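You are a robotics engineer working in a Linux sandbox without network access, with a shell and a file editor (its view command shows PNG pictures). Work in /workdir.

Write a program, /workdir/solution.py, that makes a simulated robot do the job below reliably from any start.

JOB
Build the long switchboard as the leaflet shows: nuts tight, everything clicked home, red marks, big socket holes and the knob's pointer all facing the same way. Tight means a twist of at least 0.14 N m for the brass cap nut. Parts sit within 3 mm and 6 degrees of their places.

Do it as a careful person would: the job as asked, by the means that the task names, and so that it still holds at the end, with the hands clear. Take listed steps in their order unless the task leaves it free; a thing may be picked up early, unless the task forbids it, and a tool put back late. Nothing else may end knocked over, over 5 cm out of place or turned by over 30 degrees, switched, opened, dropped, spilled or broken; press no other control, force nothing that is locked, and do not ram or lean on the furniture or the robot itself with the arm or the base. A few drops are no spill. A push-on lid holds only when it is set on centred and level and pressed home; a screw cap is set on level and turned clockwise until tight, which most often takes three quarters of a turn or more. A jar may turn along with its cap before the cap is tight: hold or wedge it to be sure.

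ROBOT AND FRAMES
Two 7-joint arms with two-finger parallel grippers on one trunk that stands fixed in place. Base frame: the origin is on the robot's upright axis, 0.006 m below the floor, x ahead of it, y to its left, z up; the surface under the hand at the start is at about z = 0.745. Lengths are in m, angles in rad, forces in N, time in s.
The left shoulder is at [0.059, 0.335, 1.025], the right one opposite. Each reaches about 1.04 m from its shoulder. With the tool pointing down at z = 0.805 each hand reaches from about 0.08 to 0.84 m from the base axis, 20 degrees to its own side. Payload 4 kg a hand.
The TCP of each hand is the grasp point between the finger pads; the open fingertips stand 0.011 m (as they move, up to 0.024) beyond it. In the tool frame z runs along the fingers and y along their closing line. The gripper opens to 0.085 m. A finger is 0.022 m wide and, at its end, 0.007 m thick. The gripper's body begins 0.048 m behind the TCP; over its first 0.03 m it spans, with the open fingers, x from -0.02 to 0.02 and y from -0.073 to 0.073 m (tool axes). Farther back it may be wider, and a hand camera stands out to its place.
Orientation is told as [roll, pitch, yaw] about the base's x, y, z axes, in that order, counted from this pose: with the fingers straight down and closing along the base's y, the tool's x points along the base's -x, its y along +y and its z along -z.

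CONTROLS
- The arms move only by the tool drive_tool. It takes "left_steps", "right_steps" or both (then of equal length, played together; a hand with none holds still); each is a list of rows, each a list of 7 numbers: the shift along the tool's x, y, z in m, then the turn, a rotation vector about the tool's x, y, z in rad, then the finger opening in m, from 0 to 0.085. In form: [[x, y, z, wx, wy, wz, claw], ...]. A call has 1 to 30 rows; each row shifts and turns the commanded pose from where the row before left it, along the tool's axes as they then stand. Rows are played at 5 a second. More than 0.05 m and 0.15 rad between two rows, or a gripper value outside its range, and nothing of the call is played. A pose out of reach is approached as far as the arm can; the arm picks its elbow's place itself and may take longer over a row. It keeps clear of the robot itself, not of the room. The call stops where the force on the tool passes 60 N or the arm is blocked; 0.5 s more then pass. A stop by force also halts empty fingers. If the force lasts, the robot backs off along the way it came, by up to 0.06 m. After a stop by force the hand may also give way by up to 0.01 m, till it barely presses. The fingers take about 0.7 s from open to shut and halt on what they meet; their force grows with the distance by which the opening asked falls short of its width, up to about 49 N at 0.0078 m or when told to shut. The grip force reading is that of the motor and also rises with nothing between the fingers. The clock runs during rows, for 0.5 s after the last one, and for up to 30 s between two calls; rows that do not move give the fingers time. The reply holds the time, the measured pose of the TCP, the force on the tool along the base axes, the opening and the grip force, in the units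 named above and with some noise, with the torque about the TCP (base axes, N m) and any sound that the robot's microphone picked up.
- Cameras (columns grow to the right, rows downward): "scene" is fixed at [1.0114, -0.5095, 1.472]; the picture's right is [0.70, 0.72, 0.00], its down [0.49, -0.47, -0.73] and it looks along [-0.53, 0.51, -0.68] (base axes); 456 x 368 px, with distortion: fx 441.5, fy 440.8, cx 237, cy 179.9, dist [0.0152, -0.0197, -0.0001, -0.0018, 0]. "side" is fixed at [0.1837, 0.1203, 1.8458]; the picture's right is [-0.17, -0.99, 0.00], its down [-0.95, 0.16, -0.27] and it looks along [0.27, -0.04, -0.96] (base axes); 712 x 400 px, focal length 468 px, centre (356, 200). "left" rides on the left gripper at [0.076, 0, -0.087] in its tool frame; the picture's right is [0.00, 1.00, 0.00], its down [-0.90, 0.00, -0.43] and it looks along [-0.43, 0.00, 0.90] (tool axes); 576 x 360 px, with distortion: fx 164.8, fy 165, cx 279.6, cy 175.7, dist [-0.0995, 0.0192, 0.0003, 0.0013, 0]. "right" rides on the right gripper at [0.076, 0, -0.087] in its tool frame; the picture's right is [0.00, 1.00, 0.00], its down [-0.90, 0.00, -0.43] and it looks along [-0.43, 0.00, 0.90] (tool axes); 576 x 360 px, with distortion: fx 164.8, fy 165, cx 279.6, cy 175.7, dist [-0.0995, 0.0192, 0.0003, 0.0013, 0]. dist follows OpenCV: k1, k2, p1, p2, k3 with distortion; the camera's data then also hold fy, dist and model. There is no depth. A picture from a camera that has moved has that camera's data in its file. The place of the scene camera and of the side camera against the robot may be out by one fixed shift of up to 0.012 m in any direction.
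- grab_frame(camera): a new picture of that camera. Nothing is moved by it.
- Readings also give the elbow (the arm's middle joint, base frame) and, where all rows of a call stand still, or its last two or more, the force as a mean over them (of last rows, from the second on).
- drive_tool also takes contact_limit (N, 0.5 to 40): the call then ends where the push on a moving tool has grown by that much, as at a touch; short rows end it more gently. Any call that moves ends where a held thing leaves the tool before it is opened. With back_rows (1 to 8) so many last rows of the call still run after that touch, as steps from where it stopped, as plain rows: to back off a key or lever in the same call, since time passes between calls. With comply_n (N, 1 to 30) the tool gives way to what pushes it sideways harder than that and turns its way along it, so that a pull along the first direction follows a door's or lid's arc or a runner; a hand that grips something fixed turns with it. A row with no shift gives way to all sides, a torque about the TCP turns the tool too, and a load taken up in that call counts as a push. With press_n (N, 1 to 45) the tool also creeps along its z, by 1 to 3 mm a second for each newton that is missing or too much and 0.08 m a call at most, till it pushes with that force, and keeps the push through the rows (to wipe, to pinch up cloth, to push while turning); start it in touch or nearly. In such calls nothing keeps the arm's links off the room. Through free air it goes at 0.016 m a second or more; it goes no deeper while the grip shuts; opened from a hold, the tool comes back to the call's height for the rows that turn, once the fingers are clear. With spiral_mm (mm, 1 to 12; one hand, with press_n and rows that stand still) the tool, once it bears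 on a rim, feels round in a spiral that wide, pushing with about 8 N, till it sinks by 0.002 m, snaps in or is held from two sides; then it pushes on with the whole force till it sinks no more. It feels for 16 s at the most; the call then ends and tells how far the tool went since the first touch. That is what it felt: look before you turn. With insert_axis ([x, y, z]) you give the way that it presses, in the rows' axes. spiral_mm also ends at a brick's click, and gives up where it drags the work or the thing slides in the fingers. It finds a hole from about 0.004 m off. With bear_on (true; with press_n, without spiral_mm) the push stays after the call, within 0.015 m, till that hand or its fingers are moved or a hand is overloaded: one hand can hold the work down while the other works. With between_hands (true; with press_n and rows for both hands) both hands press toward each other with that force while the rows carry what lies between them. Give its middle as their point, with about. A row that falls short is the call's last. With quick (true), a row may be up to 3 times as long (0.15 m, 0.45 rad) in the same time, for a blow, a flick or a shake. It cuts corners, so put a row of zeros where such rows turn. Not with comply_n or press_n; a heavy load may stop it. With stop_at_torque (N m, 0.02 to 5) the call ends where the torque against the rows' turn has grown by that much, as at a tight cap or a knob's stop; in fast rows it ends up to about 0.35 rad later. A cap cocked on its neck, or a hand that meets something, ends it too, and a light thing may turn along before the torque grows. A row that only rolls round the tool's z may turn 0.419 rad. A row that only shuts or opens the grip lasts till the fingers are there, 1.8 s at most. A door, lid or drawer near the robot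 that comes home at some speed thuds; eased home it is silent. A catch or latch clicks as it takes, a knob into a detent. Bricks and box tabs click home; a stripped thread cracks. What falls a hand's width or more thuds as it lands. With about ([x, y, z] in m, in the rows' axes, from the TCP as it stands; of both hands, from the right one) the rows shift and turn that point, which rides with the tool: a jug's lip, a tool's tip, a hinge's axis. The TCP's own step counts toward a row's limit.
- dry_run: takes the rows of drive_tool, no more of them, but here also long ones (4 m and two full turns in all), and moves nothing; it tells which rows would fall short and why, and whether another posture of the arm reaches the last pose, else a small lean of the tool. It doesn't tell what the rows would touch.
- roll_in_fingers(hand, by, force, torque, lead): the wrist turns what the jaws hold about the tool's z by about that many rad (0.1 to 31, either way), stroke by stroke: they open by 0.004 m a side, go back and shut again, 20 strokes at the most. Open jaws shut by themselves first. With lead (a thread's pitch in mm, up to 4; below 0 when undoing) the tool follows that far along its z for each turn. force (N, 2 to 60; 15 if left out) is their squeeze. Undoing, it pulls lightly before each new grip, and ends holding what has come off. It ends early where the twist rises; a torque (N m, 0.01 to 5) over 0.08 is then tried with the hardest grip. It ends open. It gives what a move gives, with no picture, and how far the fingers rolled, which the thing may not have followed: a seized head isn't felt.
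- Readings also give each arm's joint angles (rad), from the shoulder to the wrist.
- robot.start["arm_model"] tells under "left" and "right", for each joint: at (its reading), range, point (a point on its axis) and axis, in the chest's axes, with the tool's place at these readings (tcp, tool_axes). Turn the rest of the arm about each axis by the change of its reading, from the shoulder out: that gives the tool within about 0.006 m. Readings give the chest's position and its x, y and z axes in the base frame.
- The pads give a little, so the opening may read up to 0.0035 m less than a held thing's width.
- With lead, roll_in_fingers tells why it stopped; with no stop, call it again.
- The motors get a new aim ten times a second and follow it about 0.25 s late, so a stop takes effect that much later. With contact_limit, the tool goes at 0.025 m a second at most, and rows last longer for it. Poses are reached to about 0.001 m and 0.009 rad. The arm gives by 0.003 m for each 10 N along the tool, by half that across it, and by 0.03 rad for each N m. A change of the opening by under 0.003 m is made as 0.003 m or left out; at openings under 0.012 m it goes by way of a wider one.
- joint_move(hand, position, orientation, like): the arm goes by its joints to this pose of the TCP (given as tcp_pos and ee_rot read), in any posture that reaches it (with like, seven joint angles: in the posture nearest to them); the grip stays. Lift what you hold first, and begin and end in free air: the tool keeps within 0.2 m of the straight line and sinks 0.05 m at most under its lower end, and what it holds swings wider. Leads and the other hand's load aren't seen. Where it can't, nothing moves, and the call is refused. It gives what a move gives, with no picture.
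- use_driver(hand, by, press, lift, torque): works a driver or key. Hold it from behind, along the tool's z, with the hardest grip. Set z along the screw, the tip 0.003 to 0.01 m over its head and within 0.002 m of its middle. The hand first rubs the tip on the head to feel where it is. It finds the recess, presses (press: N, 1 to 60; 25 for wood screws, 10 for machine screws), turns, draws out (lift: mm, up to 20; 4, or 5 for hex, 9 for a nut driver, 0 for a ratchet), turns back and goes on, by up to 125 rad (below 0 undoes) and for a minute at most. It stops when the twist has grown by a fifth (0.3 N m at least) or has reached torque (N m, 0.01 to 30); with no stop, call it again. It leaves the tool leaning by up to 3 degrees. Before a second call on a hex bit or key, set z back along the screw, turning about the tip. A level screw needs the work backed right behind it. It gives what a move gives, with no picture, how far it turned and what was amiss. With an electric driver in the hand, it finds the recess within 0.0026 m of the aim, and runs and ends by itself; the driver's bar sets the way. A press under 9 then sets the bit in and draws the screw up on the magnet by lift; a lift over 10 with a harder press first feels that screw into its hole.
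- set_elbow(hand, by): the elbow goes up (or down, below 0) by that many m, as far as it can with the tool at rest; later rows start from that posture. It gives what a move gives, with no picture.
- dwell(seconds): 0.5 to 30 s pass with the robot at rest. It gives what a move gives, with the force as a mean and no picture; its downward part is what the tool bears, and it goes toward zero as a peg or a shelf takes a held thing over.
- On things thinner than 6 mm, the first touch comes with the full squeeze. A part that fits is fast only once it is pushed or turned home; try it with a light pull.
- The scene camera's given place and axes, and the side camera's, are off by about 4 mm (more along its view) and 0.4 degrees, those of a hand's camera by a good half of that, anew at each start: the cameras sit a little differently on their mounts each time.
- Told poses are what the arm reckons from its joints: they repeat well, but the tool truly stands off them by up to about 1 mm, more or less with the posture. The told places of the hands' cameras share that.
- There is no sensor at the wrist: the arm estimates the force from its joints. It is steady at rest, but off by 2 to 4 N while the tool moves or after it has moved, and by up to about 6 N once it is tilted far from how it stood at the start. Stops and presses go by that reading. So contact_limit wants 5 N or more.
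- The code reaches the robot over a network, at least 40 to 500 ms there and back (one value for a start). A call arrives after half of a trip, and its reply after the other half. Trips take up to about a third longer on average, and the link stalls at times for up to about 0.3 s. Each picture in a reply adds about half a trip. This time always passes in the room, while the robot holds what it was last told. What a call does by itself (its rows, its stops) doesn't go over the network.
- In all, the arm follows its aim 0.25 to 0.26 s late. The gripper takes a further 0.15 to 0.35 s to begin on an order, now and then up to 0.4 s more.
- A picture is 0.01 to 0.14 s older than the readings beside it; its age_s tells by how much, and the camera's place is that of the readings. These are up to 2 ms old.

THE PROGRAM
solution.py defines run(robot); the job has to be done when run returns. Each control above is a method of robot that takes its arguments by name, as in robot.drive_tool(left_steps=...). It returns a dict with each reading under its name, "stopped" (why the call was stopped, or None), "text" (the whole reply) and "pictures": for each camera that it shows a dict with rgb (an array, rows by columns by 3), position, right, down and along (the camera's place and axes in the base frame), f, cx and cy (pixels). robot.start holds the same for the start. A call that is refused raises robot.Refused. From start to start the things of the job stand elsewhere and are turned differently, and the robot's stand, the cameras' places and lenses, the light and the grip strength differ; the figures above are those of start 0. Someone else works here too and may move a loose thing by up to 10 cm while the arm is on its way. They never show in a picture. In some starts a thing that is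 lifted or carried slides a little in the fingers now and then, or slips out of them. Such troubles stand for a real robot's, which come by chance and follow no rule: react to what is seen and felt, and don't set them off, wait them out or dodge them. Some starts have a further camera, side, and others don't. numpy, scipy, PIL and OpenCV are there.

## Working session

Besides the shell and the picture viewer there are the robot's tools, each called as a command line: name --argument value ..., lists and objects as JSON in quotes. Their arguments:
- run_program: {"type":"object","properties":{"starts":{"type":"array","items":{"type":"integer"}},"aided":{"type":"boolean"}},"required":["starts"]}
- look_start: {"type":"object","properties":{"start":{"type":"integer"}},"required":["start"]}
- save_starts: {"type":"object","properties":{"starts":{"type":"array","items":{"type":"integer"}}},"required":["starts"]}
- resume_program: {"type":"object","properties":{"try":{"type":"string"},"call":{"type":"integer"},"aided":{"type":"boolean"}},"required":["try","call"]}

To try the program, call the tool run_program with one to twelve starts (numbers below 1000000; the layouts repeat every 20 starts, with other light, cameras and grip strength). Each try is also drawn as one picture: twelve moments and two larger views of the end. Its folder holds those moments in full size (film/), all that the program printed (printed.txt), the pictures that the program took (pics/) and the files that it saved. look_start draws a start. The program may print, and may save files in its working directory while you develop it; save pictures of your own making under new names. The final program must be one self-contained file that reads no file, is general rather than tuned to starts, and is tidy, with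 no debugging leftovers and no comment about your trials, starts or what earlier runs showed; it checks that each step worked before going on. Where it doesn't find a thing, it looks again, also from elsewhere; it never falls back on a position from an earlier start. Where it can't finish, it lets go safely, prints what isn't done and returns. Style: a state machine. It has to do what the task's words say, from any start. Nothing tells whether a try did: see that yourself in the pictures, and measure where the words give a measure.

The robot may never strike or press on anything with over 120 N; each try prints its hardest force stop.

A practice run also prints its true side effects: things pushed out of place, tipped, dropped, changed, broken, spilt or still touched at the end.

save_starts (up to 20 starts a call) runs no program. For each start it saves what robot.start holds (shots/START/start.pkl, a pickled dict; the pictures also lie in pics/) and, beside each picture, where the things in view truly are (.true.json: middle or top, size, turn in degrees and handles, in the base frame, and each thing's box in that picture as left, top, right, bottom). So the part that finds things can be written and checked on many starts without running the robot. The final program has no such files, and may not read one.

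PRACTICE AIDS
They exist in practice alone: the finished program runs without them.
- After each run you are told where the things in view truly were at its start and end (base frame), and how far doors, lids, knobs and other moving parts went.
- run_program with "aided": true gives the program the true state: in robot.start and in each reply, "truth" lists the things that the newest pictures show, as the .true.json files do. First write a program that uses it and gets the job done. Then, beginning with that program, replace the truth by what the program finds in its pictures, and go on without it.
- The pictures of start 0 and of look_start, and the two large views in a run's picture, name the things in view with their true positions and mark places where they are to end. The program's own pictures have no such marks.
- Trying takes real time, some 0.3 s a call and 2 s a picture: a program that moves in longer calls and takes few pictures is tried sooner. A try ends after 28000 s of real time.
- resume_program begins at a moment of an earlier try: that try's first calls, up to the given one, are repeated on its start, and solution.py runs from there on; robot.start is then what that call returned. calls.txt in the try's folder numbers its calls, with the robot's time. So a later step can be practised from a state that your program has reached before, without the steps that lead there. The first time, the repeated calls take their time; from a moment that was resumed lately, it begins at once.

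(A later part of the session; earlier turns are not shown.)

```bash
cd /workdir && cat src/55_grasps.py src/60_skills.py
```

```text
# ---------------------------------------------------------------------------
# Choosing grasps and ways
# ---------------------------------------------------------------------------

MOST_LEAN, PITCH_STEP = 56, 7.5
SKEWS = (0, -12, 12, -24, 24)
HOVER = 0.025
PAD_SPOTS = np.array(list(product((0, -6, 6), (-3, 0, 2, 3.7, 6, 8.5))))
FINGER_GAPS = ((5 * MM, 0.0), (2.5 * MM, 3.0))

# How near the hand may come to things: (pads or rest of the hand, mm beside, mm above, cost of coming nearer)
MARGINS = [(0, 0, 0.5, np.inf), (1, 3, 1, np.inf), (0, 1, 1.5, 4), (0, 2, 2.2, 2), (0, 4, 2.8, 1), (1, 10, 7, 3)]

# For fitting a part: how far the tool may be pitched against it, and from how high (mm) it may slide into its seat
FITTING = dict(plate=(31, 6), nut=(0, 0), knob=(23, 1), carrier=(23, 2), **dict.fromkeys(CUTOUT_SIZE, (23, 6.5)))

# How many degrees short of standing upright, and of lying on its side, a part may be let go and still settle there
SETTLING = dict(switch=(6, 30), lamp=(8, 32), holder=(10, 30), socket=(22, 32), fan=(25, 25), knob=(30, 15),
                nut=(22, 15), carrier=(3, 15))


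def backed_off(tool, by=HOVER):
    return tool.shifted(-by * tool.R[:, 2])


def equivalent_seats(seat, kind):
    return [seat @ Pose(R=spin(Z, degrees)) for degrees in range(0, 360, SYMMETRY.get(kind, 360))]


@dataclass
class Grasp:
    """The tool's pose in a part's frame, the width held, and the opening before and after."""
    tool: Pose
    width: float
    opening: float
    cost: float


class Handle:
    """Two opposite faces of a part."""

    def __init__(self, shape, solids, axis, for_fitting):
        skin = np.vstack([solid.skin(1.0) for solid in solids])
        faces = [skin[(skin[:, 3:6] @ way > 0.999) & (skin[:, :3] @ way > np.max(skin[:, :3] @ way) - 0.5)]
                 for way in (axis, -axis)]
        first, second = (face[:, :3].mean(0) * shape.size for face in faces)
        self.axis, self.for_fitting = axis, for_fitting
        self.centre, self.width = (first + second) / 2, float((first - second) @ axis)
        self.faces = [((face[:, :3] * shape.size - self.centre) / MM, face[:, 7]) for face in faces]
        around = shape.cloud - self.centre
        beyond = (np.abs(around @ axis) - self.width / 2) / MM
        self.in_the_way = around[(beyond > 0.4) & (beyond < 25)][::3] / MM
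        self.lopsided = 12 * (np.linalg.norm(self.centre - shape.centre) > 25 * MM)

    @lru_cache(None)
    def approaches(self, skew):
        """The tool's axes for every way to close on these faces, each with its holding costs."""
        ahead = X if self.axis[2] else -Z
        axes = [spin(self.axis, degrees) @ axes_along(ahead, side * self.axis) @ spin(X, skew)
                for degrees in np.arange(0, 360, PITCH_STEP) for side in (1, -1)]
        return [(R, costs) for R in axes for costs in [self.holding_costs(R)] if costs.min() < np.inf]

    def holding_costs(self, R):
        """How poor the hold is with the fingertips at each of PAD_SPOTS."""
        offset, depth = PAD_SPOTS.T[..., None]
        hold = 1
        for points, areas in self.faces:
            x, _, z = (points @ R).T
            inside_pad = 5 - np.hypot(np.maximum(np.abs(x - offset) - 6, 0), np.maximum(z - depth + 5, 0))
            hold = np.minimum(hold, ramp(inside_pad, 0, 4) @ areas / min(0.6 * areas.sum(), 60))
        x, _, z = (self.in_the_way @ R).T
        possible = (hold > 0.15) & ~np.any((np.abs(x - offset) < 12.5) & (z < depth + 1), 1)
        costs = -7 * np.log(np.maximum(hold, 0.1)) + np.abs(PAD_SPOTS - [0, 3.7]) @ [0.12, 0.1] + self.lopsided
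        return np.where(possible, costs, np.inf)

    def grazing_costs(self, R, ups, floors):
        """How near the hand comes to level ground, for each of PAD_SPOTS and each way up of the part."""
        up = ups @ R
        tools = (ups @ self.centre - floors - up[:, 2] * fingertip(self.width)) / MM + PAD_SPOTS @ up[:, ::2].T
        lows = [tools + np.min(cloud @ up.T, 0) / MM for cloud in hand_clouds(self.width, self.width)]
        return sum(np.where(lows[piece] < above, penalty, 0) for piece, _, above, penalty in MARGINS)

    def grasps(self, R):
        """The grasps with these tool axes; where they meet the faces askew, the fingers open wider."""
        skew = abs(R[:, 2] @ self.axis)
        return [Grasp(Pose(self.centre + R @ [offset, 0, depth] * MM - R[:, 2] * fingertip(self.width), R),
                      self.width, min(self.width + 2 * gap + 0.04 * round(skew, 2), WIDE_OPEN),
                      cost + extra + 30 * skew)
                for (offset, depth), cost in zip(PAD_SPOTS, self.holding_costs(R)) if cost < np.inf
                for gap, extra in FINGER_GAPS]


class Terrain:
    """The heights of everything that a hand must keep clear of."""

    def __init__(self, bench, height):
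        self.bench = bench
        self.widened = {beside: cv2.dilate(height, round_window(2 * beside + 1)) for _, beside, _, _ in MARGINS}

    def headroom(self, points, beside):
        """By how many mm all these points lie above whatever is within so many mm beside them."""
        points = self.bench.local(points)
        return float(np.min(points[..., 2] - self.widened[beside][cells_under(points)]))

    def crowding(self, tool, grasp, margins=MARGINS):
        """The cost of the hand's nearness to things in a grasp and on its way in."""
        clouds, cost = [tool(cloud) for cloud in hand_clouds(grasp.width, grasp.opening)], 0
        for back, (piece, beside, above, penalty) in product((0, HOVER / 2), margins):
            if self.headroom(clouds[piece] - back * tool.R[:, 2], beside) < above:
                cost += penalty / (2 if back else 1)
                if cost == np.inf:
                    break
        return cost

    def lift_needed(self, tool, cloud):
        """How far a pose must be raised for these points of the hand and its load to travel safely."""
        return max(0.0, (16 - self.headroom(tool(cloud), 10)) * MM)

    def route(self, arm, goal, cloud):
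        """Stops that lead up, across at the lowest safe height, and down to a goal."""
        level = [Pose([*pose.p[:2], max(arm.aim.p[2], goal.p[2])], pose.R) for pose in (arm.aim, goal)]
        lift = max(self.lift_needed(pose, cloud) for pose in arm.path(level[0], level, 0.015, 0.15))
        return [arm.within_reach(pose.shifted(Z * lift)) for pose in level] + [goal]

    def free_spots(self):
        """Places on the bare board with room to set a part down, each with a cost for its tightness."""
        room = cv2.distanceTransform(np.uint8(self.widened[0] == BOARD_TOP), cv2.DIST_L2, 5)
        spots = np.array([(x, y, BOARD_TOP) for x in range(-360, 361, 60) for y in (-155, -125, -95)])
        return [(self.bench.world(spot), 3 * ramp(free, 60, 30))
                for spot, free in zip(spots, room[cells_under(spots)]) if free > 30]


@dataclass
class Plan:
    """One pick and place: straight into the part's seat, or to a spot where it can be taken better."""
    arm: Arm
    part: Part
    grasp: Grasp
    goal: Pose
    fits: bool
    cost: float

    @property
    def pick(self):
        return self.part.pose @ self.grasp.tool

    @property
    def place(self):
        return self.goal @ self.grasp.tool


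class Planner:
    """Finds the cheapest next move of a part toward its seat; fee is the cost of setting it down on the way."""

    def __init__(self, arms, terrain, part, seat, fee):
        self.arms, self.terrain, self.part, self.fee = arms, terrain, part, fee
        self.seats = equivalent_seats(seat, part.kind)
        self.most_pitch, self.slide = FITTING[part.kind]

    def best(self):
        plan = self.search(self.sketches([], [0]), None)
        if self.part.kind in RESTS and (plan is None or plan.cost > self.fee):
            spots = self.terrain.free_spots()
            plan = self.search(self.sketches(spots, [0]), plan) or self.search(self.sketches(spots, SKEWS), None)
        return plan

    def fitting_cost(self, handle, R):
        pitch = degrees_between(R[:, 2], -Z)
        square = handle.for_fitting and abs(R[:, 2] @ handle.axis) < 0.01
        return (pitch / 12) ** 2 if square and pitch < self.most_pitch + 0.1 else np.inf

    def releases(self):
        """Attitudes to let go in: upright, nearly so, on its side, nearly so, and as it lies now."""
        shape, up = self.part.shape, self.part.pose.R[2]
        hinges = [handle.axis for handle in shape.handles if handle.for_fitting] if shape.kind in ROUND else [Y]
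        hinge = min(hinges, key=lambda axis: abs(up @ axis))
        hinge = hinge if np.cross(up, Z) @ hinge > 0 else -hinge
        lying, (to_stand, to_lie) = RESTS[shape.kind][1], SETTLING[shape.kind]
        tilts = [0, to_stand] * int(up[2] < 0.85) + [lying, lying + to_lie] * int(up[2] < -0.2)
        as_it_lies = self.terrain.bench.box.R.T @ self.part.pose.R if tilts else np.eye(3)
        return np.array([spin(hinge, tilt) for tilt in tilts] + [as_it_lies])

    def stopovers(self, releases, spots):
        shape = self.part.shape
        for release, degrees, (spot, _) in product(releases, range(0, 360, 30), spots):
            R = self.terrain.bench.box.R @ spin(Z, degrees) @ release
            yield Pose(spot - R @ shape.centre * [1, 1, 0] - Z * np.min(shape.corners @ R[2]), R)

    def sketches(self, spots, skews):
        """Ways to hold the part and places to take it, with a rough cost of all the moves that it then needs."""
        releases = self.releases() if spots else np.zeros((0, 3, 3))
        goals = self.seats + list(self.stopovers(releases, spots))
        poses, ups = stacked([self.part.pose] + goals), releases[:, 2]
        floors, holds, tables = np.min(self.part.shape.corners @ ups.T, 0), [], []
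        for handle, skew in product(self.part.shape.handles, skews):
            for R, holding in handle.approaches(skew):
                fitting = self.fitting_cost(handle, R)
                if spots or fitting < np.inf:
                    tools = poses @ Pose(handle.centre - R[:, 2] * 0.017, R)
                    leaning = np.where(-tools.R[:, 2, 2] < np.cos(np.radians(MOST_LEAN)), np.inf, 0)
                    grazing = handle.grazing_costs(R, ups, floors)
                    holds += [(arm, handle, R) for arm in self.arms]
                    tables += [(np.float32(arm.strain(tools) + leaning), [fitting], holding, grazing)
                               for arm in self.arms]
        strains, fitting, holding, grazing = map(np.array, zip(*tables))
        picking, seating, passing = np.split(strains, [1, 1 + len(self.seats)], 1)
        seating += fitting
        if spots:
            passing += self.outlook(passing.reshape(len(holds), len(ups), -1, len(spots)), seating.min(1),
                                    holding, grazing, [tightness for _, tightness in spots]).ravel()
        upright = self.part.pose.tilt < 35 or self.part.kind not in RESTS
        costs = picking + np.hstack([seating + (0 if upright else np.inf), passing])
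        return sorted([(costs[row, column], *holds[row], goals[column], column < len(self.seats))
                       for row in np.flatnonzero(costs.min(1) < np.inf)
                       for column in np.argsort(costs[row])[:40].tolist()], key=lambda sketch: sketch[0])

    def outlook(self, strains, seating, holding, grazing, tightness):
        """The cost of stopping over in each attitude, turn and spot, with the up to three moves that follow."""
        nearly = np.arange(grazing.shape[2]) % 2
        carrying = holding + seating[:, None]
        for _ in range(3):
            onward = np.min(strains + np.min(grazing + carrying[..., None], 1)[..., None, None], 0)
            costs = onward[np.arange(len(nearly)) - nearly] + 2 * nearly[:, None, None] + tightness + self.fee
            placing = np.min(strains + costs, (2, 3))
            carrying = np.minimum(carrying, holding + np.min(grazing + placing[:, None], 2))
        return costs

    def search(self, sketches, best):
        """The cheapest plan once the hold and the room for the hand are counted in."""
        bound, known = best.cost if best else np.inf, {}
        for rough_cost, arm, handle, R, goal, fits in sketches:
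            if rough_cost >= bound:
                break
            key = (handle, R.tobytes())
            if key not in known:
                known[key] = [(grasp.cost + self.terrain.crowding(self.part.pose @ grasp.tool, grasp), grasp)
                              for grasp in handle.grasps(R) if rough_cost + grasp.cost < bound]
            for cost, grasp in known[key]:
                if rough_cost + cost < bound:
                    place = (goal @ grasp.tool).shifted(Z * self.slide * MM * fits)
                    cost += rough_cost + self.terrain.crowding(place, grasp, MARGINS[:2] if fits else MARGINS)
                    if cost < bound:
                        best, bound = Plan(arm, self.part, grasp, goal, fits, cost), cost - 0.3
        return best


# ---------------------------------------------------------------------------
# What one arm can do
# ---------------------------------------------------------------------------

SHUT, ON_FLANGE_ENDS, BESIDE_CUTOUTS, BESIDE_FLANGES = 0.0, 0.036, 0.05, 0.061
SURELY_ENTERED, LOOSELY_SEATED = 4.5 * MM, 8.5 * MM
NUT_TORQUE, NUT_PITCH = 0.28, 0.8
FINGER_ROOM, TWISTING_DEPTH, TWISTING_SQUEEZE = 12 * MM, 7.5 * MM, 6 * MM

# A held part that stays so many mm above its seat has landed on the rim
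ON_THE_RIM = dict(plate=9, nut=8, knob=8, carrier=9, switch=9.5, socket=9.5, holder=12, lamp=12, fan=12)

# Where a part lies in the tool frame in the three pictures that fix its pose
PART_IN_VIEWS = np.array([[0.1, 0.09, 0.055], [0.1, -0.09, 0.055], [-0.015, 0, 0.055]])


def parking_pose(arm):
    return arm.within_reach(Pose([0.4, 0.52 * arm.side, TABLE_HEIGHT + 0.22], pointing_down(180)))


def camera_over(arm, frame, point, heading, roll=0):
    """The reachable tool pose that brings the camera nearest to a point of the plate's or the box's frame."""
    R = frame.R @ pointing_down(heading + 90) @ spin(X, roll)
    return arm.within_reach(Pose(frame(point) - R @ CAMERA_ON_TOOL, R))


def viewpoints(arm, terrain, point, heading):
    """Poses near a heading from which the arm sees a point from three sides; they lean where it is far or very near."""
    hinge, cloud = unit(np.cross(point - arm.shoulder, Z)), np.vstack(hand_clouds(WIDE_OPEN, WIDE_OPEN))
    choices = []
    for turned, lean in product(range(-90, 91, 30), range(-30, 31, 10)):
        R = spin(hinge, lean) @ pointing_down(heading + turned)
        ideal = [Pose(point - R @ offset, R) for offset in PART_IN_VIEWS]
        tools = [arm.within_reach(tool.shifted(Z * terrain.lift_needed(tool, cloud))) for tool in ideal]
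        astray = sum(tool.gap(other)[0] for tool, other in zip(tools, ideal))
        wound = max(abs(arm.winding(tool.p, R)[1]) for tool in tools)
        choices.append((astray / 0.015 + abs(turned) / 30 + abs(lean) / 8 + 30 * ramp(wound, 2, 3), tools))
    return min(choices, key=lambda choice: choice[0])[1]


def fingertips_on(point, R, opening):
    """The pose with these axes in which the lowest part of the fingertips is around a point."""
    pads = hand_clouds(opening, opening)[0] @ R.T
    lowest = pads[pads[:, 2] < pads[:, 2].min() + 0.5 * MM].mean(0)
    return Pose(point - lowest + R[:, 1] * (lowest @ R[:, 1]), R)


def touching_axes(arm, spot):
    """The easiest tool axes for touching a spot of the plate with the fingers spread across it."""
    pitches = np.arange(-30, 31, 5)
    axes = np.array([spot.R @ pointing_down(heading, pitch) for heading in (0, 180) for pitch in pitches])
    costs = arm.strain(Pose(spot.p - 0.02 * axes[..., 2], axes)) + np.abs(np.tile(pitches, 2)) / 3
    return axes[np.argmin(costs - axes[..., 0] @ arm.aim.R[:, 0])]


def centring_axes(arm, spot):
    """Tool axes for pressing on something round without spinning it.

    The tips bear with their corners, and the two corners lie along the arm's outward thrust.
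    """
    axes = np.array([pointing_down(heading, pitch) for heading in range(0, 360, 10) for pitch in (-25, -12, 12, 25)])
    outward = unit((spot.p - arm.shoulder) * [1, 1, 0])
    return axes[np.argmin(arm.strain(Pose(spot.p - 0.02 * axes[..., 2], axes)) + 8 * np.abs(axes[..., 0] @ outward))]


def touch(arm, spot, opening, axes=touching_axes, above=0.014, below=0.004):
    """Feel down with the fingertips; tells how far above the spot they meet something."""
    level = fingertips_on(spot.p, axes(arm, spot), opening)
    arm.grip(opening)
    arm.go(level.shifted(Z * above))
    if not arm.feel(level.shifted(-Z * (below + 6 * GIVE_PER_NEWTON))):
        raise Astray("the fingertips met nothing")
    return arm.pose.p[2] - level.p[2]


def rise(arm, by=0.015):
    arm.go(arm.aim.shifted(Z * by))


def height_over_seat(arm, seat, plate, opening):
    """How far a part stands above its seat, felt against the plate beside it."""
    part = touch(arm, seat, opening)
    rise(arm)
    beside = touch(arm, seat.shifted(-Z * plate.inverse(seat.p)[2]), BESIDE_FLANGES)
    rise(arm, 0.045)
    return part - beside


def take(arm, plan):
    """Close on the part from the hovering pose and ease it off its bed; gives its pose in the tool frame."""
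    grasp = plan.grasp
    swing = fingertip(grasp.width) - fingertip(grasp.opening)
    deepest = backed_off(plan.pick, -swing - 1.5 * MM)
    arm.feel(deepest)
    short = max((deepest.p - arm.pose.p) @ deepest.R[:, 2], 0)
    trouble = short > 5.5 * MM and "the fingers met something on their way in"
    if not trouble:
        arm.go(backed_off(deepest, short + swing + 0.3 * MM), exact=False)
        arm.grip(SHUT)
        if abs(arm.width - grasp.width) > 3 * MM + max(grasp.opening - grasp.width - 10 * MM, 0):
            trouble = f"the fingers closed to {arm.width / MM:.0f} mm instead of {grasp.width / MM:.0f} mm"
        elif arm.feel(arm.aim.shifted(Z * 0.015), 5 * MM, 10.0):
            trouble = "the part did not come free"
    if trouble:
        arm.grip(grasp.opening)
        arm.shunned.append(plan.pick)
        raise Setback(trouble)
    return grasp.tool.inverse.shifted(Z * (short - MM))


def let_go(arm, tool, opening):
    """Open the fingers and draw back, first centring them over a pose so that neither drags the part along."""
    arm.grip(opening)
    centred = tool.shifted(Z * (arm.pose.p[2] - tool.p[2]))
    if np.greater(arm.pose.gap(centred), AIM_TOLERANCE).any():
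        arm.go(centred, exact=False)
    arm.go(backed_off(arm.aim), exact=False)


def put_down(arm, tool, opening):
    """Lower the held part from just above a pose until it bears, and let go."""
    arm.feel(tool.shifted(-Z * 2 * MM))
    let_go(arm, tool, opening)


def slide_in(arm, tool, on_the_rim):
    """Lower the held part into its seat, feeling round for the way in where it lands on the rim."""
    arm.feel(tool.shifted(Z * MM))
    for width, height in ((3, SURELY_ENTERED), (4, on_the_rim), (6, on_the_rim)):
        if arm.pose.p[2] - tool.p[2] > height:
            arm.press(9, spiral_mm=width)
            arm.ease(9)
    if arm.pose.p[2] - tool.p[2] > on_the_rim:
        raise Setback("it did not enter its seat")


def press_home(arm, seat, opening, axes, slant):
    """Press a part that sits loosely in its seat with the fingertips; tells whether it clicked.

    The arm thrusts outward as it yields, so the push is slanted toward the shoulder.
    """
    if not -2.5 * MM < touch(arm, seat, opening, axes) < LOOSELY_SEATED:
        raise Astray("it is not in its seat")
    way, clicks = -Z - slant * unit((seat.p - arm.shoulder) * [1, 1, 0]), arm.rig.clicks
    for force in (25, 35, 45, 52):
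        arm.press(force, way)
        if arm.rig.clicks > clicks:
            break
    arm.ease(force, way)
    rise(arm)
    return arm.rig.clicks > clicks


def twist(arm, seat, width, degrees):
    """Turn a mounted knob or nut, in a grip that slips at about twice the twist that a nut needs."""
    across = seat.inverse @ fingertips_on(seat.p - Z * TWISTING_DEPTH, touching_axes(arm, seat), width)
    first, last = (seat @ Pose(R=spin(Z, share * degrees)) @ across for share in (-0.5, 0.5))
    arm.go(first.shifted(Z * HOVER))
    arm.feel(first)
    arm.grip(width - TWISTING_SQUEEZE)
    if abs(arm.width - width) > 3 * MM:
        raise Setback("the fingers did not close on it")
    arm.drive(arm.rows([last], swing=0.04) + arm.rest(2))
    arm.grip(width + FINGER_ROOM)
    rise(arm, HOVER)


def screw_tight(arm, seat, plate, width):
    """Roll a nut down its stud until the twist rises; as that reading is rough, turn on until the fingers slip."""
    if not -2 * MM < touch(arm, seat, SHUT) < LOOSELY_SEATED:
        raise Astray("it is not on its stud")
    rise(arm, 0.005)
    for _ in range(6):
        arm.grip(width + FINGER_ROOM)
        upright = pointing_down(np.degrees(heading_of(arm.pose.R)))
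        arm.go(fingertips_on(seat.p - Z * TWISTING_DEPTH, upright, width))
        reply = arm.rig.call("roll_in_fingers", hand=arm.name, by=20.0, force=15.0, torque=NUT_TORQUE, lead=NUT_PITCH)
        arm.aim, arm.opening = arm.pose, arm.width
        if "shut on nothing" in str(reply["stopped"]):
            raise Astray("it fell off its stud")
        if "rose to the torque" in str(reply["stopped"]):
            break
    else:
        raise Setback("it did not get tight")
    arm.grip(width + FINGER_ROOM)
    rise(arm, HOVER)
    twist(arm, seat, width, -45)
    if height_over_seat(arm, seat, plate, SHUT) > 1.5 * MM:
        raise Setback("it jammed before it was down")
```

```bash
cd /workdir && cat src/40_bench.py src/50_stock.py; cat dev/off.py dev/harness.py dev/mk.sh
```

```text
# ---------------------------------------------------------------------------
# The bench: maps of all that stands fast, in the frame of the box's rim and in mm before scaling
# ---------------------------------------------------------------------------

TABLE, BOARD, TIMBER, PLATE, OTHER = range(5)
TABLE_TOP, BOARD_TOP = -57.5, -45.5
PLATE_ON_BATTENS, BATTEN_X = np.array([0, -110, -28]), 118
MAP_LOW, MAP_HIGH = np.array([-660, -340]), np.array([660, 330])
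FIXTURES = (
    [((-423, 423), (-188, 64), BOARD_TOP, BOARD), ((-175.5, 175.5), (-37, 37), 0, TIMBER)]
    + [((-407, -201), (y - 2.5, y + 2.5), -28, TIMBER) for y in (21.3, -21.7, -83.5, -126)]
    + [((201, 413), (y - 2.5, y + 2.5), -28, TIMBER) for y in (21.3, -21.7)]
    + [((x - 2.5, x + 2.5), (-97, -66), -30, TIMBER) for x in (217.5, 234)]
    + [((x - 5, x + 5), (-140, -80), -31, TIMBER) for x in (-BATTEN_X, BATTEN_X)]
    + [((152 * a, 186 * a), (13 * b, 47 * b), -33, TIMBER) for a in (-1, 1) for b in (-1, 1)]
    + [((x - 3, x + 3), (-3, 3), 13.5, TIMBER) for x in (-STUD_X, STUD_X)])
LEAFLET_HEIGHT, LEAFLET_SLOPE = 285, 1.8


def map_grid(pitch, height=0.0):
    xs, ys = np.meshgrid(*(np.arange(a, b, pitch, dtype=np.float32) for a, b in zip(MAP_LOW, MAP_HIGH)))
    return np.dstack([xs, ys, np.zeros_like(xs) + height])


def map_area(xs, ys):
    low, high = np.rint(np.sort([xs, ys]).T - MAP_LOW).astype(int)
    return np.s_[low[1]:high[1] + 1, low[0]:high[0] + 1]


def cells_under(points):
    """Rows and columns of these points in a map with cells of 1 mm."""
    cells = np.clip(np.rint(points[..., :2] - MAP_LOW).astype(np.int32), 0, MAP_HIGH - MAP_LOW - 1)
    return cells[..., 1], cells[..., 0]


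class Bench:
    """Where the kit is, how large it is, and how high and of what everything around it is.

    The hands keep above the height; loose parts rest on the floor, in which the plate's cut-outs are open.
    """

    def __init__(self, box, scale):
        self.box, self.scale = box, scale
        self.height = np.full((MAP_HIGH - MAP_LOW)[::-1], TABLE_TOP, np.float32)
        self.surface = np.full(self.height.shape, TABLE, np.uint8)
        for fixture in FIXTURES:
            self.add(*fixture)
        self.floor = self.height.copy()

    def world(self, points):
        return self.box(np.asarray(points) * (MM * self.scale))

    def local(self, points):
        return self.box.inverse(points) / (MM * self.scale)

    def pose(self, x, y, z):
        return Pose(self.world([x, y, z]), self.box.R)

    def add(self, xs, ys, top, surface):
        area = map_area(xs, ys)
        self.surface[area][self.height[area] < top] = surface
        self.height[area] = np.maximum(self.height[area], top)

    def mount_plate(self):
        plate, *cutouts = [np.outer(size, [-0.5, 0.5]) + [[x], [0]]
                           for x, size in [(0, PLATE_SIZE)] + [(x, CUTOUT_SIZE[kind]) for kind, x in SLOTS]]
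        self.floor[map_area(*plate)] = PLATE_THICKNESS
        for cutout in cutouts:
            self.add(*cutout, PLATE_THICKNESS, TIMBER)
            self.floor[map_area(*cutout)] = BOARD_TOP
        self.add(*plate, PLATE_THICKNESS, PLATE)

    def balance(self, views):
        """Let each camera know how the grey kit board looks to it."""
        spots = map_grid(6, BOARD_TOP)[self.surface[::6, ::6] == BOARD]
        spots = self.world(spots[np.abs(spots[:, 0]) > 0.6 * PLATE_SIZE[0]])
        for camera in {view.camera for view in views}:
            seen = [sample(view.rgb, pixels[view.shows(pixels)][:, None])[:, 0] for view in views
                    if view.camera is camera for pixels in [view.project(spots)] if view.shows(pixels).any()]
            camera.grey = np.median(np.vstack(seen), 0).astype(np.float32)

    def warmth(self, views, grid):
        """How warm in tone the views show a grid of points, or NaN where none shows them."""
        points, total, weights = self.world(grid), 0, 0
        for view in views:
            pixels = view.project(points)
            weight = sample(view.clear, pixels) * unit(view.eye.p - points)[..., 2] ** 4
            total = total + weight * sum(view.camera.tones(sample(view.rgb, pixels))[1:])
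            weights = weights + weight
        return total / np.where(weights > 0.02, weights, np.nan)

    def chart_surroundings(self, views):
        """Add the table's front edge and the leaflet, both found where the warm tone of the wood ends."""
        grid = map_grid(4, TABLE_TOP)
        warmth = self.warmth(views, grid)
        usual = np.nanmedian(warmth[self.surface[::4, ::4] == TABLE])
        bare = np.nan_to_num(ramp(warmth / usual, 0.9, 0.3))
        self.surface[:4 * np.argmax(bare.mean(1) < 0.2)] = OTHER

        def front_edge(degrees):
            turned = grid @ spin(Z, degrees).T
            band = cv2.blur(sample(bare, (turned[..., :2] - MAP_LOW) / 4), (107, 3))
            step = ndimage.correlate1d(band, [-0.3, -0.3, 0, 0.5, 0.5], axis=0)
            step *= (np.abs(turned[..., :2] - [0, 180]) < [350, 100]).all(2)
            return step.max(), degrees, turned.reshape(-1, 3)[step.argmax()]

        _, degrees, middle = max(map(front_edge, range(-30, 31)))
        leaflet = Pose(middle, spin(Z, degrees))
        across, behind = np.meshgrid(np.arange(-300, 300, 2), np.arange(12, 28, 3))
        paper = np.nan_to_num(ramp(self.warmth(views, leaflet(np.dstack([across, behind, behind * LEAFLET_SLOPE])))
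                                   / usual, 0.9, 0.3)).mean(0)
        run = np.cumsum(paper - np.median(paper) / 2)
        left, right = across[0, [run.argmin(), run.argmax()]]
        across, behind, _ = np.moveaxis(leaflet.inverse(map_grid(1)), 2, 0)
        flare = np.clip(behind / 3, 0, 20)
        under = (across > left - flare) & (across < right + flare) & (behind > 0)
        self.height[under] = TABLE_TOP + np.minimum(3 + behind[under] * LEAFLET_SLOPE, LEAFLET_HEIGHT)
        self.surface[under], self.floor[under] = OTHER, self.height[under]

    def hides(self, eye, rays, point):
        """Which rays from an eye end on something that stands in front of a point."""
        eye, point, rays = self.local(eye), self.local(point), rays @ self.box.R
        hidden, in_front = np.zeros(rays.shape[:-1], bool), np.linalg.norm(point - eye) - 8
        for level in np.arange(point[2] + 4, 14, 3):
            way = (level - eye[2]) / np.minimum(rays[..., 2], -0.02)
            hidden |= (self.height[cells_under(eye + rays * way[..., None])] >= level) & (way < in_front)
        return hidden

    def unrest(self, points):
        """By how many mm each set of points floats above the bench or reaches into it."""
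        points = self.local(points)
        heights = [self.floor[cells_under(points + 2 * way)] for way in (X + Y, X - Y, Y - X, -X - Y)]
        return np.maximum((points[..., 2] - np.max(heights, 0)).min(-1), (np.min(heights, 0) - points[..., 2]).max(-1))

    def backdrop(self, view):
        """The kind of surface that each pixel would show if no loose part lay about."""
        eye, rays = self.local(view.eye.p), view.camera.ray_grid @ (self.box.R.T @ view.eye.R).T
        slope = (rays[..., :2] / np.minimum(rays[..., 2:], -0.02)).astype(np.float32)
        kinds = np.zeros(slope.shape[:2], np.uint8)
        for level in np.r_[np.arange(TABLE_TOP, 10, 4), np.arange(12, eye[2] - 10, 12)]:
            cells = slope * np.float32(level - eye[2]) + np.float32(eye[:2] - MAP_LOW)
            met = cv2.remap(self.height, cells, None, cv2.INTER_NEAREST, borderValue=TABLE_TOP) >= level
            kinds[met] = cv2.remap(self.surface, cells, None, cv2.INTER_NEAREST, borderValue=OTHER)[met]
        return cv2.resize(kinds, view.camera.shape[::-1], interpolation=cv2.INTER_NEAREST)

    def evidence(self, view):
        """For each paint and each pixel, from 0 (surely not that paint) over 100 (no telling) to 200."""
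        if view.evidence is None:
            light, yellow, red = view.camera.tones(view.rgb)
            behind = self.backdrop(view)
            board, timber, other = (cv2.dilate((behind == kind).astype(np.uint8), np.ones((7, 7))) > 0
                                    for kind in (BOARD, TIMBER, OTHER))
            grey = ramp(np.abs(yellow), 0.3, 0.16) * ramp(np.abs(red), 0.25, 0.13)
            plain = (grey * (behind == BOARD) * view.clear * ramp(np.abs(light + 0.1), 0.5, 0.35))[::4, ::4]
            level = cv2.GaussianBlur(plain * light[::4, ::4], (0, 0), 5) / (cv2.GaussianBlur(plain, (0, 0), 5) + 0.01)
            light = light - cv2.resize(level, light.shape[::-1])
            table = yellow[(behind == TABLE) & (view.clear > 0)]
            wood = np.where(timber, 0.7, np.where(behind == TABLE, np.median(table) if table.size > 500 else 0.5, 0.3))
            bright = ramp(light, 0.12, 0.35)
            white = np.where(board | other, bright, ramp(light, -0.3, 0.05)) * grey * 2 - 1
            slant = np.where(board | other, (1 + bright) / 2, 1) * ramp(light, -1.3, -0.7) * grey * 2 - 1
            steep = slant - ramp(light, 0.3, 0.55) * grey
            dark = ramp(light, -0.15, -0.5) * (1 + ramp(np.abs(yellow), 0.45, 0.25)) - 1
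            of_brightest = view.rgb[..., 0] / np.float32(view.rgb[..., 0].max())
            glare = np.maximum(ramp(light, 0.5, 0.8), ramp(of_brightest, 0.8, 0.92))
            golden = yellow - wood + 0.2 * glare * (behind == BOARD)
            brass = np.maximum(ramp(golden, 0.05, 0.25) + ramp(golden, -0.1, 0.1), glare) - 1
            paints = np.stack([white, slant, steep, dark, brass, ramp(red - 0.4 * np.abs(yellow), 0.1, 0.3) * 2 - 1])
            paints[:, other] = np.minimum(paints[:, other], 0)
            paints[BRASS:, timber] = np.minimum(paints[BRASS:, timber], 0)
            view.evidence = (100.5 + 100 * paints).astype(np.uint8)
        return view.evidence


# ---------------------------------------------------------------------------
# Keeping stock of the parts
# ---------------------------------------------------------------------------

LEAST_SCORE = dict(switch=280, lamp=280, holder=280, socket=600, fan=600, knob=220, nut=160, carrier=250)
CABLE_THICKNESS = 14
KIT_REACH = 480


def round_window(size):
    return cv2.getStructuringElement(cv2.MORPH_ELLIPSE, (size, size))


class Stock:
    """What is known of the parts: a find is a patch on the bench, with its best reading as each kind."""

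    def __init__(self, bench, wanted):
        self.bench, self.wanted = bench, wanted
        self.shapes = {kind: Shape(kind, bench.scale) for kind in SOLIDS}
        self.finds, self.fitted = [], []
        self.cables = np.zeros(bench.height[::2, ::2].shape, np.uint8)

    @property
    def loose(self):
        """The readings of the finds that agree best with what the kit still holds."""
        wanted = list(self.wanted)
        for part in self.fitted:
            wanted.remove(part.kind)
        merit = np.array([[max(find[kind].score - LEAST_SCORE[kind], 0) if kind in find else 0 for kind in wanted]
                          for find in self.finds]).reshape(len(self.finds), len(wanted))
        return [self.finds[i][wanted[j]] for i, j in zip(*linear_sum_assignment(merit, True)) if merit[i, j] > 0]

    @property
    def missing(self):
        return len(self.wanted) - len(self.fitted) - len(self.loose)

    def expect(self, part):
        self.finds.append({part.kind: part})

    def forget(self, part):
        self.finds = [find for find in self.finds if part not in find.values()]

    def footprint(self, part, cell):
        return hull((self.bench.local(part.corners)[:, :2] - MAP_LOW) / cell)

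    def patches(self, views):
        """Maps in cells of 2 mm: where the views agree on something pale, brassy or either, and what they cover."""
        ground = ndimage.grey_opening(self.bench.height[::2, ::2], 9)
        looks = [np.dstack([paints[some].max(0) for some in ([SLANT, RED], [BRASS], [WHITE, BRASS])])
                 for paints in map(self.bench.evidence, views)]
        agreed = False
        for height in (9, 20):
            grid = self.bench.world(map_grid(2, ground + height)).astype(np.float32)
            total, weights = 0, 2.0
            for view, look in zip(views, looks):
                pixels, way = view.project(grid), np.float32(view.eye.p) - grid
                weight = way[..., 2] ** 2 / np.sum(way ** 2, -1) ** 2 * sample(view.clear, pixels)
                total, weights = total + weight[..., None] * sample(look, pixels), weights + weight
            agreed |= cv2.GaussianBlur(total / weights[..., None], (0, 0), 1) > 130
        return *np.moveaxis(agreed, 2, 0), weights > 12, self.bench.world(map_grid(2, ground + 12))

    def update(self, views, near=None, radius=0.14):
        """Read every patch that no known part explains, and forget the parts that are not where they were."""
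        pale, brassy, either, covered, points = self.patches(views)
        labels, _ = ndimage.label(cv2.dilate(np.uint8(brassy), round_window(3)))
        for label, box in enumerate(ndimage.find_objects(labels), 1):
            if near is None and max(labels[box].shape) > 35:
                self.cables[labels == label] = 1
        covered &= self.bench.surface[::2, ::2] != OTHER
        covered &= (np.abs(map_grid(2)[..., :2] - [0, -50]) < [580, 270]).all(2)
        if near is not None:
            covered &= np.linalg.norm((points - near)[..., :2], axis=-1) < radius
        patches = cv2.morphologyEx(np.uint8(pale | either & (self.cables == 0)), cv2.MORPH_OPEN, round_window(5))
        for part in self.loose:
            under = cv2.fillConvexPoly(0 * patches, self.footprint(part, 2), 1) > 0
            if covered[under].all() and patches[under].mean() < 0.25:
                self.forget(part)
        known = self.loose
        self.finds = [find for find in self.finds if any(part in known for part in find.values())]
        known += self.fitted
        if near is not None:
            known += self.read(views, near, known)
        patches *= covered
        for _ in range(30):
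            for part in known:
                patches &= 1 - cv2.dilate(cv2.fillConvexPoly(0 * patches, self.footprint(part, 2), 1), round_window(9))
            density = cv2.GaussianBlur(np.float32(patches), (0, 0), 5) * patches
            if density.max() < 0.17:
                break
            peak = np.unravel_index(density.argmax(), density.shape)
            labels, point = ndimage.label(patches)[0], points[peak]
            for _ in range(3):
                patch = (labels == labels[peak]) & (np.linalg.norm((points - point)[..., :2], axis=-1) < 0.032)
                point = points[patch].mean(0)
            patches[patch & (np.linalg.norm(points - points[peak], axis=-1) < 0.02)] = 0
            known += self.read(views, point, known)

    def read(self, views, point, known):
        """Note the credible readings of what lies at a point; gives a list with the best one, if any."""
        others = [part for part in known if np.linalg.norm(part.centre - point) < 0.09]
        views = best_views(self.bench, views, point, 4)
        if len(views) < 2:
            return []
        crops = [Crop(self.bench, view, point, others) for view in views]
        matchers = [Matcher(self.bench, crops, shape) for kind, shape in self.shapes.items() if kind in RESTS]
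        rough = [matcher.rough(point) for matcher in matchers]
        parts = [matcher.exact(p, R) for matcher, (p, R, score) in zip(matchers, rough)
                 if score > 0.35 * max(own[2] for own in rough)]
        for part in parts:
            part.score -= 2 * max(abs(self.bench.local(point)[0]) - KIT_REACH, 0)
            if part.kind == "nut":
                part.score -= min(np.median([crop.gold_beyond(part) for crop in crops]), 110)
            elif part.kind == "knob":
                part.pose = along_pointer(views, part)
        find = {part.kind: part for part in parts if part.score > LEAST_SCORE[part.kind]}
        self.finds.append(find)
        return sorted(find.values(), key=lambda part: part.score)[-1:]

    def stamp(self, part, height):
        points = self.bench.local(part.pose(part.shape.cloud))
        np.maximum.at(height, cells_under(points), points[:, 2])

    def note_fitted(self, part):
        self.forget(part)
        self.fitted.append(part)
        self.stamp(part, self.bench.floor)

    def obstacles(self, without=None):
        """The bench's height map with the cables and the parts on it."""
        height = self.bench.height + CABLE_THICKNESS * np.kron(self.cables, np.ones((2, 2), np.uint8))
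        for part in self.loose + self.fitted:
            if part is not without:
                self.stamp(part, height)
        return height


"""Offline access to a run: B(run, call) -> Builder at the last state change at or before that call; V(run,b,call) -> View."""
import os,sys,pickle,time
os.environ['OPENBLAS_NUM_THREADS']='1'
import glob
open('/tmp/solh_%d.py'%os.getpid(),'w').write(''.join(open(f).read() for f in sorted(glob.glob('/workdir/src/*.py'))+['/workdir/dev/harness.py']))
sys.dont_write_bytecode=True; sys.path[:0]=['/tmp','/workdir/dev']
S=__import__('solh_%d'%os.getpid()); os.remove(S.__file__)
globals().update({k:v for k,v in vars(S).items() if not k.startswith('__')})
from show import sheet,up
from functools import lru_cache
events=lru_cache(4)(events); desc=S._desc
def B(run,n):
    class R0: start=pickle.load(open(f'/workdir/runs/{run}/start.pkl','rb'))
    b=Builder(R0); restore(b,run,[e for e in events(run) if e['e']=='state' and e['n']<=n][-1]); return b
def V(run,b,n0,count=1):
    out=[]
    E=[e for e in events(run) if e['e']=='view']; F=sorted(glob.glob(f"/workdir/runs/{run}/pics/*.png"),key=lambda f:int(os.path.basename(f).split('_')[0]))[-len(E):]
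    for e,f in [(e,f) for e,f in zip(E,F) if e['n']>n0][:count]:
        v=View(b.rig.arms[HANDS.index(e['hand'])].camera,dict(e['pic'],rgb=cv2.imread(f)[...,::-1]),e['opening']); v.truth=e['truth']; v.n=e['n']; out.append(v)
    return out
def draw(crop,part,z=2,cut=24,text=''):
    im=up(np.clip(crop.rgb*1.25,0,255).astype(np.uint8),z).copy()
    if part is not None:
        sm=part.shape.fine; p=np.float32(crop.eye.inverse(part.centre))[None]; R=np.float32(crop.eye.R.T@part.pose.R)[None]
        line=np.argmax(SIGHT_LINES@(-R[0].T@unit(p[0]))); u,v=crop.pixels(p,R,sm.edge_points)
        for a,b,w in zip(u[0],v[0],sm.lengths[line]):
            if w>0: im[min(int((b+.5)*z),len(im)-1),min(int((a+.5)*z),len(im)-1)]=(0,255,0)
        u,v=crop.pixels(p,R,np.float32(np.array([[0,0,0],[0,.012,0]])-part.shape.centre).T)
        cv2.circle(im,(int((u[0,1]+.5)*z),int((v[0,1]+.5)*z)),1,(0,120,255),-1)
    im=im[cut*z:-cut*z,cut*z:-cut*z].copy()
    for i,t in enumerate(text.split('|')): cv2.putText(im,t,(2,11+12*i),0,0.38,(255,255,0),1)
    return im
def picks(b,part):
    te=b.terrain(part)
    for h in part.shape.handles:
        for a in b.rig.arms:
            o=[(180-T.tilt,180-g[0].tool.tilt,float(a.strain(T)),min(x.cost+te.crowding(part.pose@x.tool,x) for x in g)) for R,_ in h.approaches(0) for g in [h.grasps(R)] for T in [part.pose@g[0].tool] if T.tilt>124]
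            o=sorted(x for x in o if np.isfinite(x).all())
            if o: print(' w%.0f'%(h.width*1e3),a.name[0],' '.join('%.0f/%.0f:%.0f+%.0f'%x for x in sorted(o,key=lambda x:x[2]+x[3])[:5]))


# ======================= dev harness =======================
import pickle as _pk, time as _tm, os as _os, traceback as _tb, json as _js, zlib as _zl
np.set_printoptions(precision=1,suppress=True,linewidth=250)
def log(*a): print(*a,file=open('log.txt','a'))
def six(P): return np.r_[P.p*1e3,np.degrees(turn_vector(P.R))]
def _ev(**k): _pk.dump(k,open('events.pkl','ab'))
def _pp(P): return None if P is None else (P.p,P.R)
def _part(p): return (p.kind,_pp(p.pose),p.score)
_NAMES={'clip-in socket':'socket','clip-in switch':'switch','brass cap nut':'nut','fan speed module':'fan','fuse carrier':'carrier','fuse holder':'holder','pilot lamp module':'lamp','fan speed knob':'knob','long cover plate':'plate'}
import sys as _sy, random as _rn
_CFG=_js.load(open('/workdir/dev/cfg.json')); _drops=[]
def _fault(s,kw):
    f=_sy._getframe(); names=[]
    while f: names.append(f.f_code.co_name); f=f.f_back
    if 'carry' not in names: return False
    b=s.b; key=b.arm.name+'_steps'; rows=kw[key]
    if len(rows)<4 or _drops.count(b.job)>=1 or _rn.random()>=_CFG['drop'].get(b.job.kind,_CFG['drop'].get('any',0)): return False
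    _drops.append(b.job); k=_rn.randrange(1,len(rows)); u=_rn.random(); kw[key]=rows[:k-1]+[[x*u for x in rows[k-1][:6]]+[0.0]]+[[0.0]*6+[min(b.arm.width+0.008,.085)]]*4+[[0.0]*7]*2
    return True
class _Spy:
    def __init__(s,robot): s.r=robot; s.n=0; s.start=robot.start; s.Refused=robot.Refused; s.truth=None; s.t=0; s.b=None; s.z=None
    def __getattr__(s,name):
        def f(**kw):
            s.n+=1
            drop=name=='drive_tool' and _fault(s,kw)
            try:
                r=getattr(s.r,name)(**kw)
                if drop: r['stopped']='the held thing left the tool (injected)'
            except s.Refused as e: log('   REFUSED',name,e); raise
            if name=='grab_frame': s.truth=r.get('truth'); s.pic=r['pictures'][kw['camera']]; return r
            if name=='dry_run':
                if 'fall short' in r['text']: log('   dry',r['text'][:260])
                return r
            s.t=r.get('time_s',s.t)
            for h in HANDS:
                rows=kw.get(h+'_steps')
                if rows or kw.get('hand')==h:
                    if s.z: s.h.append('%s%.1f'%('s'*('spiral_mm' in kw),(r[h+'_tcp_pos'][2]-s.z)*1e3))
                    o={k:v for k,v in kw.items() if 'steps' not in k and v and k not in('hand','insert_axis')}
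                    print(s.n,s.t,name[:5],h[0],len(rows or []),o or '',np.array(r[h+'_tcp_pos'])*1e3,np.degrees(r[h+'_ee_rot']),'w',r[h+'_grip_width'],'F',r[h+'_ft_force'],'q',r[h+'_joint angles'],'room %.2f'%s.b.rig.arms[HANDS.index(h)].room(np.array(r[h+'_elbow'])),r.get('heard') or '',(r['stopped'] or '')[:150],file=open('calls.log','a'))
            if r.get('heard'): log('   heard',r['heard'],kw.get('press_n'))
            if name=='roll_in_fingers': log('   roll %.0f'%r.get('fingers rolled',0),(r['stopped'] or '')[:170])
            return r
        return f
_look=Arm.look
def _look2(a):
    v=_look(a); s=a.rig.robot; s.tool=v.tool
    _ev(e='view',n=s.n,hand=a.name,pic={k:x for k,x in s.pic.items() if k!='rgb'},opening=v.opening,mount=_pp(a.camera.mount),truth=s.truth); return v
Arm.look=_look2
_touch=touch
def touch(*a,**k):
    h=_touch(*a,**k); log('   touch %.1f'%(h*1e3)); return h
_pt=pointer_turn
def pointer_turn(views,knob):
    d=_pt(views,knob); T={t['name']:t for t in _S.truth or []}; k=T.get('fan speed knob'); p=T.get('long cover plate'); f=T.get('fan speed module')
    log('   pointer',d and round(d,1),k and p and f and 'true %d dz %.0f'%(k['yaw']-p['yaw'],(k['centre'][2]-f['centre'][2])*1e3)); return d
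_tk=take
def take(arm,plan):
    h=_tk(arm,plan)
    if plan.part.kind=='knob' and plan.fits and _CFG.get('knob'): h=h@Pose(R=spin(Z,_rn.choice([-1,1])*_rn.choice(_CFG['knob'])))
    return h
_tw=twist
def twist(arm,seat,*a):
    _tw(arm,seat,*a)
    if _CFG.get('repress'): log('   repress clicked',press_home(arm,seat,SHUT,centring_axes,.18))
_si=slide_in
def slide_in(a,tool,*r):
    log('   hold',_vs(Part(_S.b.plan.part.shape,_S.tool@_S.b.hold))); _S.z=tool.p[2]; _S.h=[]
    try: _si(a,tool,*r)
    finally: log('   in',*_S.h); _S.z=None
def _vs(part):
    T=[t for t in _S.truth or [] if t['name'] in _NAMES]
    if not T: return ''
    c=part.shape.corners; c=part.pose((c.min(0)+c.max(0))/2); t=min(T,key=lambda t:np.linalg.norm(t['centre']-c))
    yaw=np.degrees(wrapped(np.arctan2(part.pose.R[1,0],part.pose.R[0,0])-np.radians(t['yaw'])))
    return '<%s%s yaw%.0f tilt%d>'%('' if _NAMES[t['name']]==part.kind else 'IS '+t['name'],(c-t['centre'])*1e3,yaw,t['tilt'])
def _desc(pl,b):
    g=pl.grasp; h=[h for h in pl.part.shape.handles if h.width==g.width][0]; o=g.tool.R.T@(g.tool.p-h.centre)*1e3+[0,0,fingertip(g.width)*1e3]
    return '%s t%.0f sc%.0f %s %s c%.0f w%.0f gap%.0f off%.0f d%.0f th%.0f lean %.0f/%.0f%s'%(b.local(pl.part.centre).round(),pl.part.pose.tilt,pl.part.score,pl.arm.name[0],'FIT' if pl.fits else 'set',pl.cost,g.width*1e3,(g.opening-g.width)*500,o[0],o[2],180-g.tool.tilt,180-pl.pick.tilt,180-pl.place.tilt,'' if pl.fits else ' -> %s t%.0f'%(b.local(pl.goal.p)[:2].round(),pl.goal.tilt))
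def _snap(b,state):
    d=dict(e='state',state=state.name,n=_S.n,t=_S.t,plate=_pp(b.plate),scale=b.scale,mounts=[_pp(a.camera.mount) for a in b.rig.arms],greys=[a.camera.grey for a in b.rig.arms],
           openings=[a.opening for a in b.rig.arms],jobs=[vars(j).copy() for j in b.jobs],hold=_pp(b.hold),surveys=b.surveys)
    if b.stock: d.update(box=_pp(b.bench.box),finds=[[_part(p) for p in f.values()] for f in b.stock.finds],fitted=[_part(p) for p in b.stock.fitted])
    if b.plan: g=b.plan.grasp; d['plan']=(b.rig.arms.index(b.arm),_part(b.plan.part),(_pp(g.tool),g.width,g.opening,g.cost),_pp(b.plan.goal),b.plan.fits,b.plan.cost)
    if b.surveys and not _os.path.exists('maps.npz'): np.savez_compressed('maps.npz',h=b.bench.height,s=b.bench.surface,c=b.stock.cables)
    _ev(**d)
def events(run):
    out=[]
    with open(f'/workdir/runs/{run}/events.pkl','rb') as f:
        while f.peek(1): out.append(_pk.load(f))
    return out
def restore(b,run,d):
    b.plate=Pose(*d['plate']); b.scale=d['scale']; b.jobs=[Job(**{k:v for k,v in j.items() if k in Job.__dataclass_fields__}) for j in d['jobs']]; b.surveys=d['surveys']; b.hold=d['hold'] and Pose(*d['hold'])
    for a,m,g,o in zip(b.rig.arms,d['mounts'],d['greys'],d['openings']): a.camera.mount=Pose(*m); a.camera.grey=g; a.opening=o
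    if 'box' not in d: return
    b.bench=Bench(Pose(*d['box']),b.scale); b.rig.table=b.bench.box; b.stock=st=Stock(b.bench,[j.kind for j in leaflet()[1:]])
    if b.surveys: m=np.load(f'/workdir/runs/{run}/maps.npz'); b.bench.height,b.bench.surface,st.cables=m['h'],m['s'],m['c']
    if not b.jobs or b.job.kind!='plate': b.bench.mount_plate()
    mk=lambda p: Part(st.shapes[p[0]],Pose(*p[1]),p[2])
    st.finds=[{p[0]:mk(p) for p in f} for f in d['finds']]; [st.note_fitted(mk(p)) for p in d['fitted']]
    if 'plan' in d:
        i,p,g,goal,fits,c=d['plan']; part=([q for f in st.finds for q in f.values() if q.kind==p[0] and np.allclose(q.pose.p,p[1][0])]+[mk(p)])[0]
        b.plan=Plan(b.rig.arms[i],part,Grasp(Pose(*g[0]),*g[1:]),Pose(*goal),bool(fits),c)
def run(robot):
    global _S
    _S=_Spy(robot); state=State.FIND_KIT; sn=int(_os.getcwd().split('start')[-1])
    try:
        if robot.start['time_s']>0:
            src=_js.load(open('/workdir/dev/resume.json'))[str(sn)]
            _S.start=_pk.load(open(f'/workdir/runs/{src}/start.pkl','rb')); b=Builder(_S); b.rig.call('dwell',seconds=0.5)
            d=min([e for e in events(src) if e['e']=='state'],key=lambda e:abs(e['t']-robot.start['time_s'])); restore(b,src,d); state=State[d['state']]
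            b.job.setbacks=0
            for a in b.rig.arms: a.aim=a.pose
        else: b=Builder(_S)
        _rn.seed(sn); b.jobs=[j for j in b.jobs if j.kind not in _CFG.get('skip',[])]; _S.b=b; _pk.dump(_S.start,open('start.pkl','wb'))
        while state is not State.DONE and not _os.path.exists('/tmp/stop_all') and not _os.path.exists('stop') and not (b.jobs and b.job.kind==_CFG.get('until')):
            _snap(b,state); was=state; job=b.jobs and b.job; n=_S.n; f=getattr(b,state.name.lower())
            def wrap():
                try: return f()
                except Setback as e: log('  !!',was.name,'@%d'%n,str(e)[:200]); raise
            setattr(b,was.name.lower(),wrap); state=b.step(state); delattr(b,was.name.lower())
            if was is State.LOCATE: log('@%d %.0fs'%(n,_S.t),job,*((_desc(b.plan,b.bench),_vs(b.plan.part)) if state is State.PICK else ['!! not found']))
            elif was in(State.SURVEY,State.CALIBRATE,State.FINISH): log('@%d %.0fs'%(n,_S.t),was.name,'k%.3f'%b.scale,'missing',b.stock and b.stock.missing,'cpu %.0f'%_tm.process_time(),'MB',__import__('resource').getrusage(0).ru_maxrss>>10,[str(j) for j in b.failed] or '')
        _snap(b,state)
    except Exception: log(_tb.format_exc())
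cat /workdir/src/*.py /workdir/dev/harness.py > /workdir/solution.py; rm -f /tmp/stop_all; python -m pyflakes /workdir/solution.py 2>/dev/null | head; python -c "import ast;ast.parse(open('/workdir/solution.py').read())"
```

```bash
cd /workdir && ls runs/045_start234 runs/045_start231; ls runs/045_start234/pics | wc -l; ls runs/045_start231/pics | tail -50 | tr '\n' ' '; sed -n 95,135p runs/045_start231/calls.txt | cut -c1-220
```

```text
runs/045_start231:
calls.txt
film
film.png
pics
printed.txt
solution.py

runs/045_start234:
calls.txt
film
film.png
pics
printed.txt
solution.py
712
128_left.json 128_left.png 132_left.json 132_left.png 135_left.json 135_left.png 137_left.json 137_left.png 139_left.json 139_left.png 143_left.json 143_left.png 146_left.json 146_left.png 148_left.json 148_left.png 150_left.json 150_left.png 154_left.json 154_left.png 157_left.json 157_left.png 159_left.json 159_left.png 161_left.json 161_left.png 166_left.json 166_left.png 168_left.json 168_left.png 170_left.json 170_left.png 172_left.json 172_left.png 177_left.json 177_left.png 179_left.json 179_left.png 181_left.json 181_left.png 183_left.json 183_left.png 188_left.json 188_left.png 190_left.json 190_left.png 192_left.json 192_left.png 194_left.json 194_left.png 95 156.6 s drive_tool
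96 158.9 s drive_tool
97 160.1 s drive_tool
98 163.8 s drive_tool
99 164.1 s grab_frame
100 166.4 s drive_tool
101 166.6 s grab_frame
102 168.9 s drive_tool
103 169.2 s grab_frame
104 171.5 s drive_tool
105 171.7 s grab_frame
106 173.6 s drive_tool
107 174.7 s drive_tool
108 177.1 s drive_tool
109 177.3 s grab_frame
110 178.8 s drive_tool
111 179.1 s grab_frame
112 180.7 s drive_tool
113 181.0 s grab_frame
114 182.5 s drive_tool
115 182.7 s grab_frame
116 184.6 s drive_tool
117 185.8 s drive_tool
118 187.4 s drive_tool
119 187.7 s grab_frame
120 189.3 s drive_tool
121 189.6 s grab_frame
122 191.3 s drive_tool
123 191.6 s grab_frame
124 193.1 s drive_tool
125 193.4 s grab_frame
126 195.2 s drive_tool
127 196.3 s drive_tool
128 198.0 s drive_tool
129 198.2 s grab_frame
130 200.4 s drive_tool
131 200.7 s grab_frame
132 203.0 s drive_tool
133 203.3 s grab_frame
134 205.5 s drive_tool
135 205.8 s grab_frame
```

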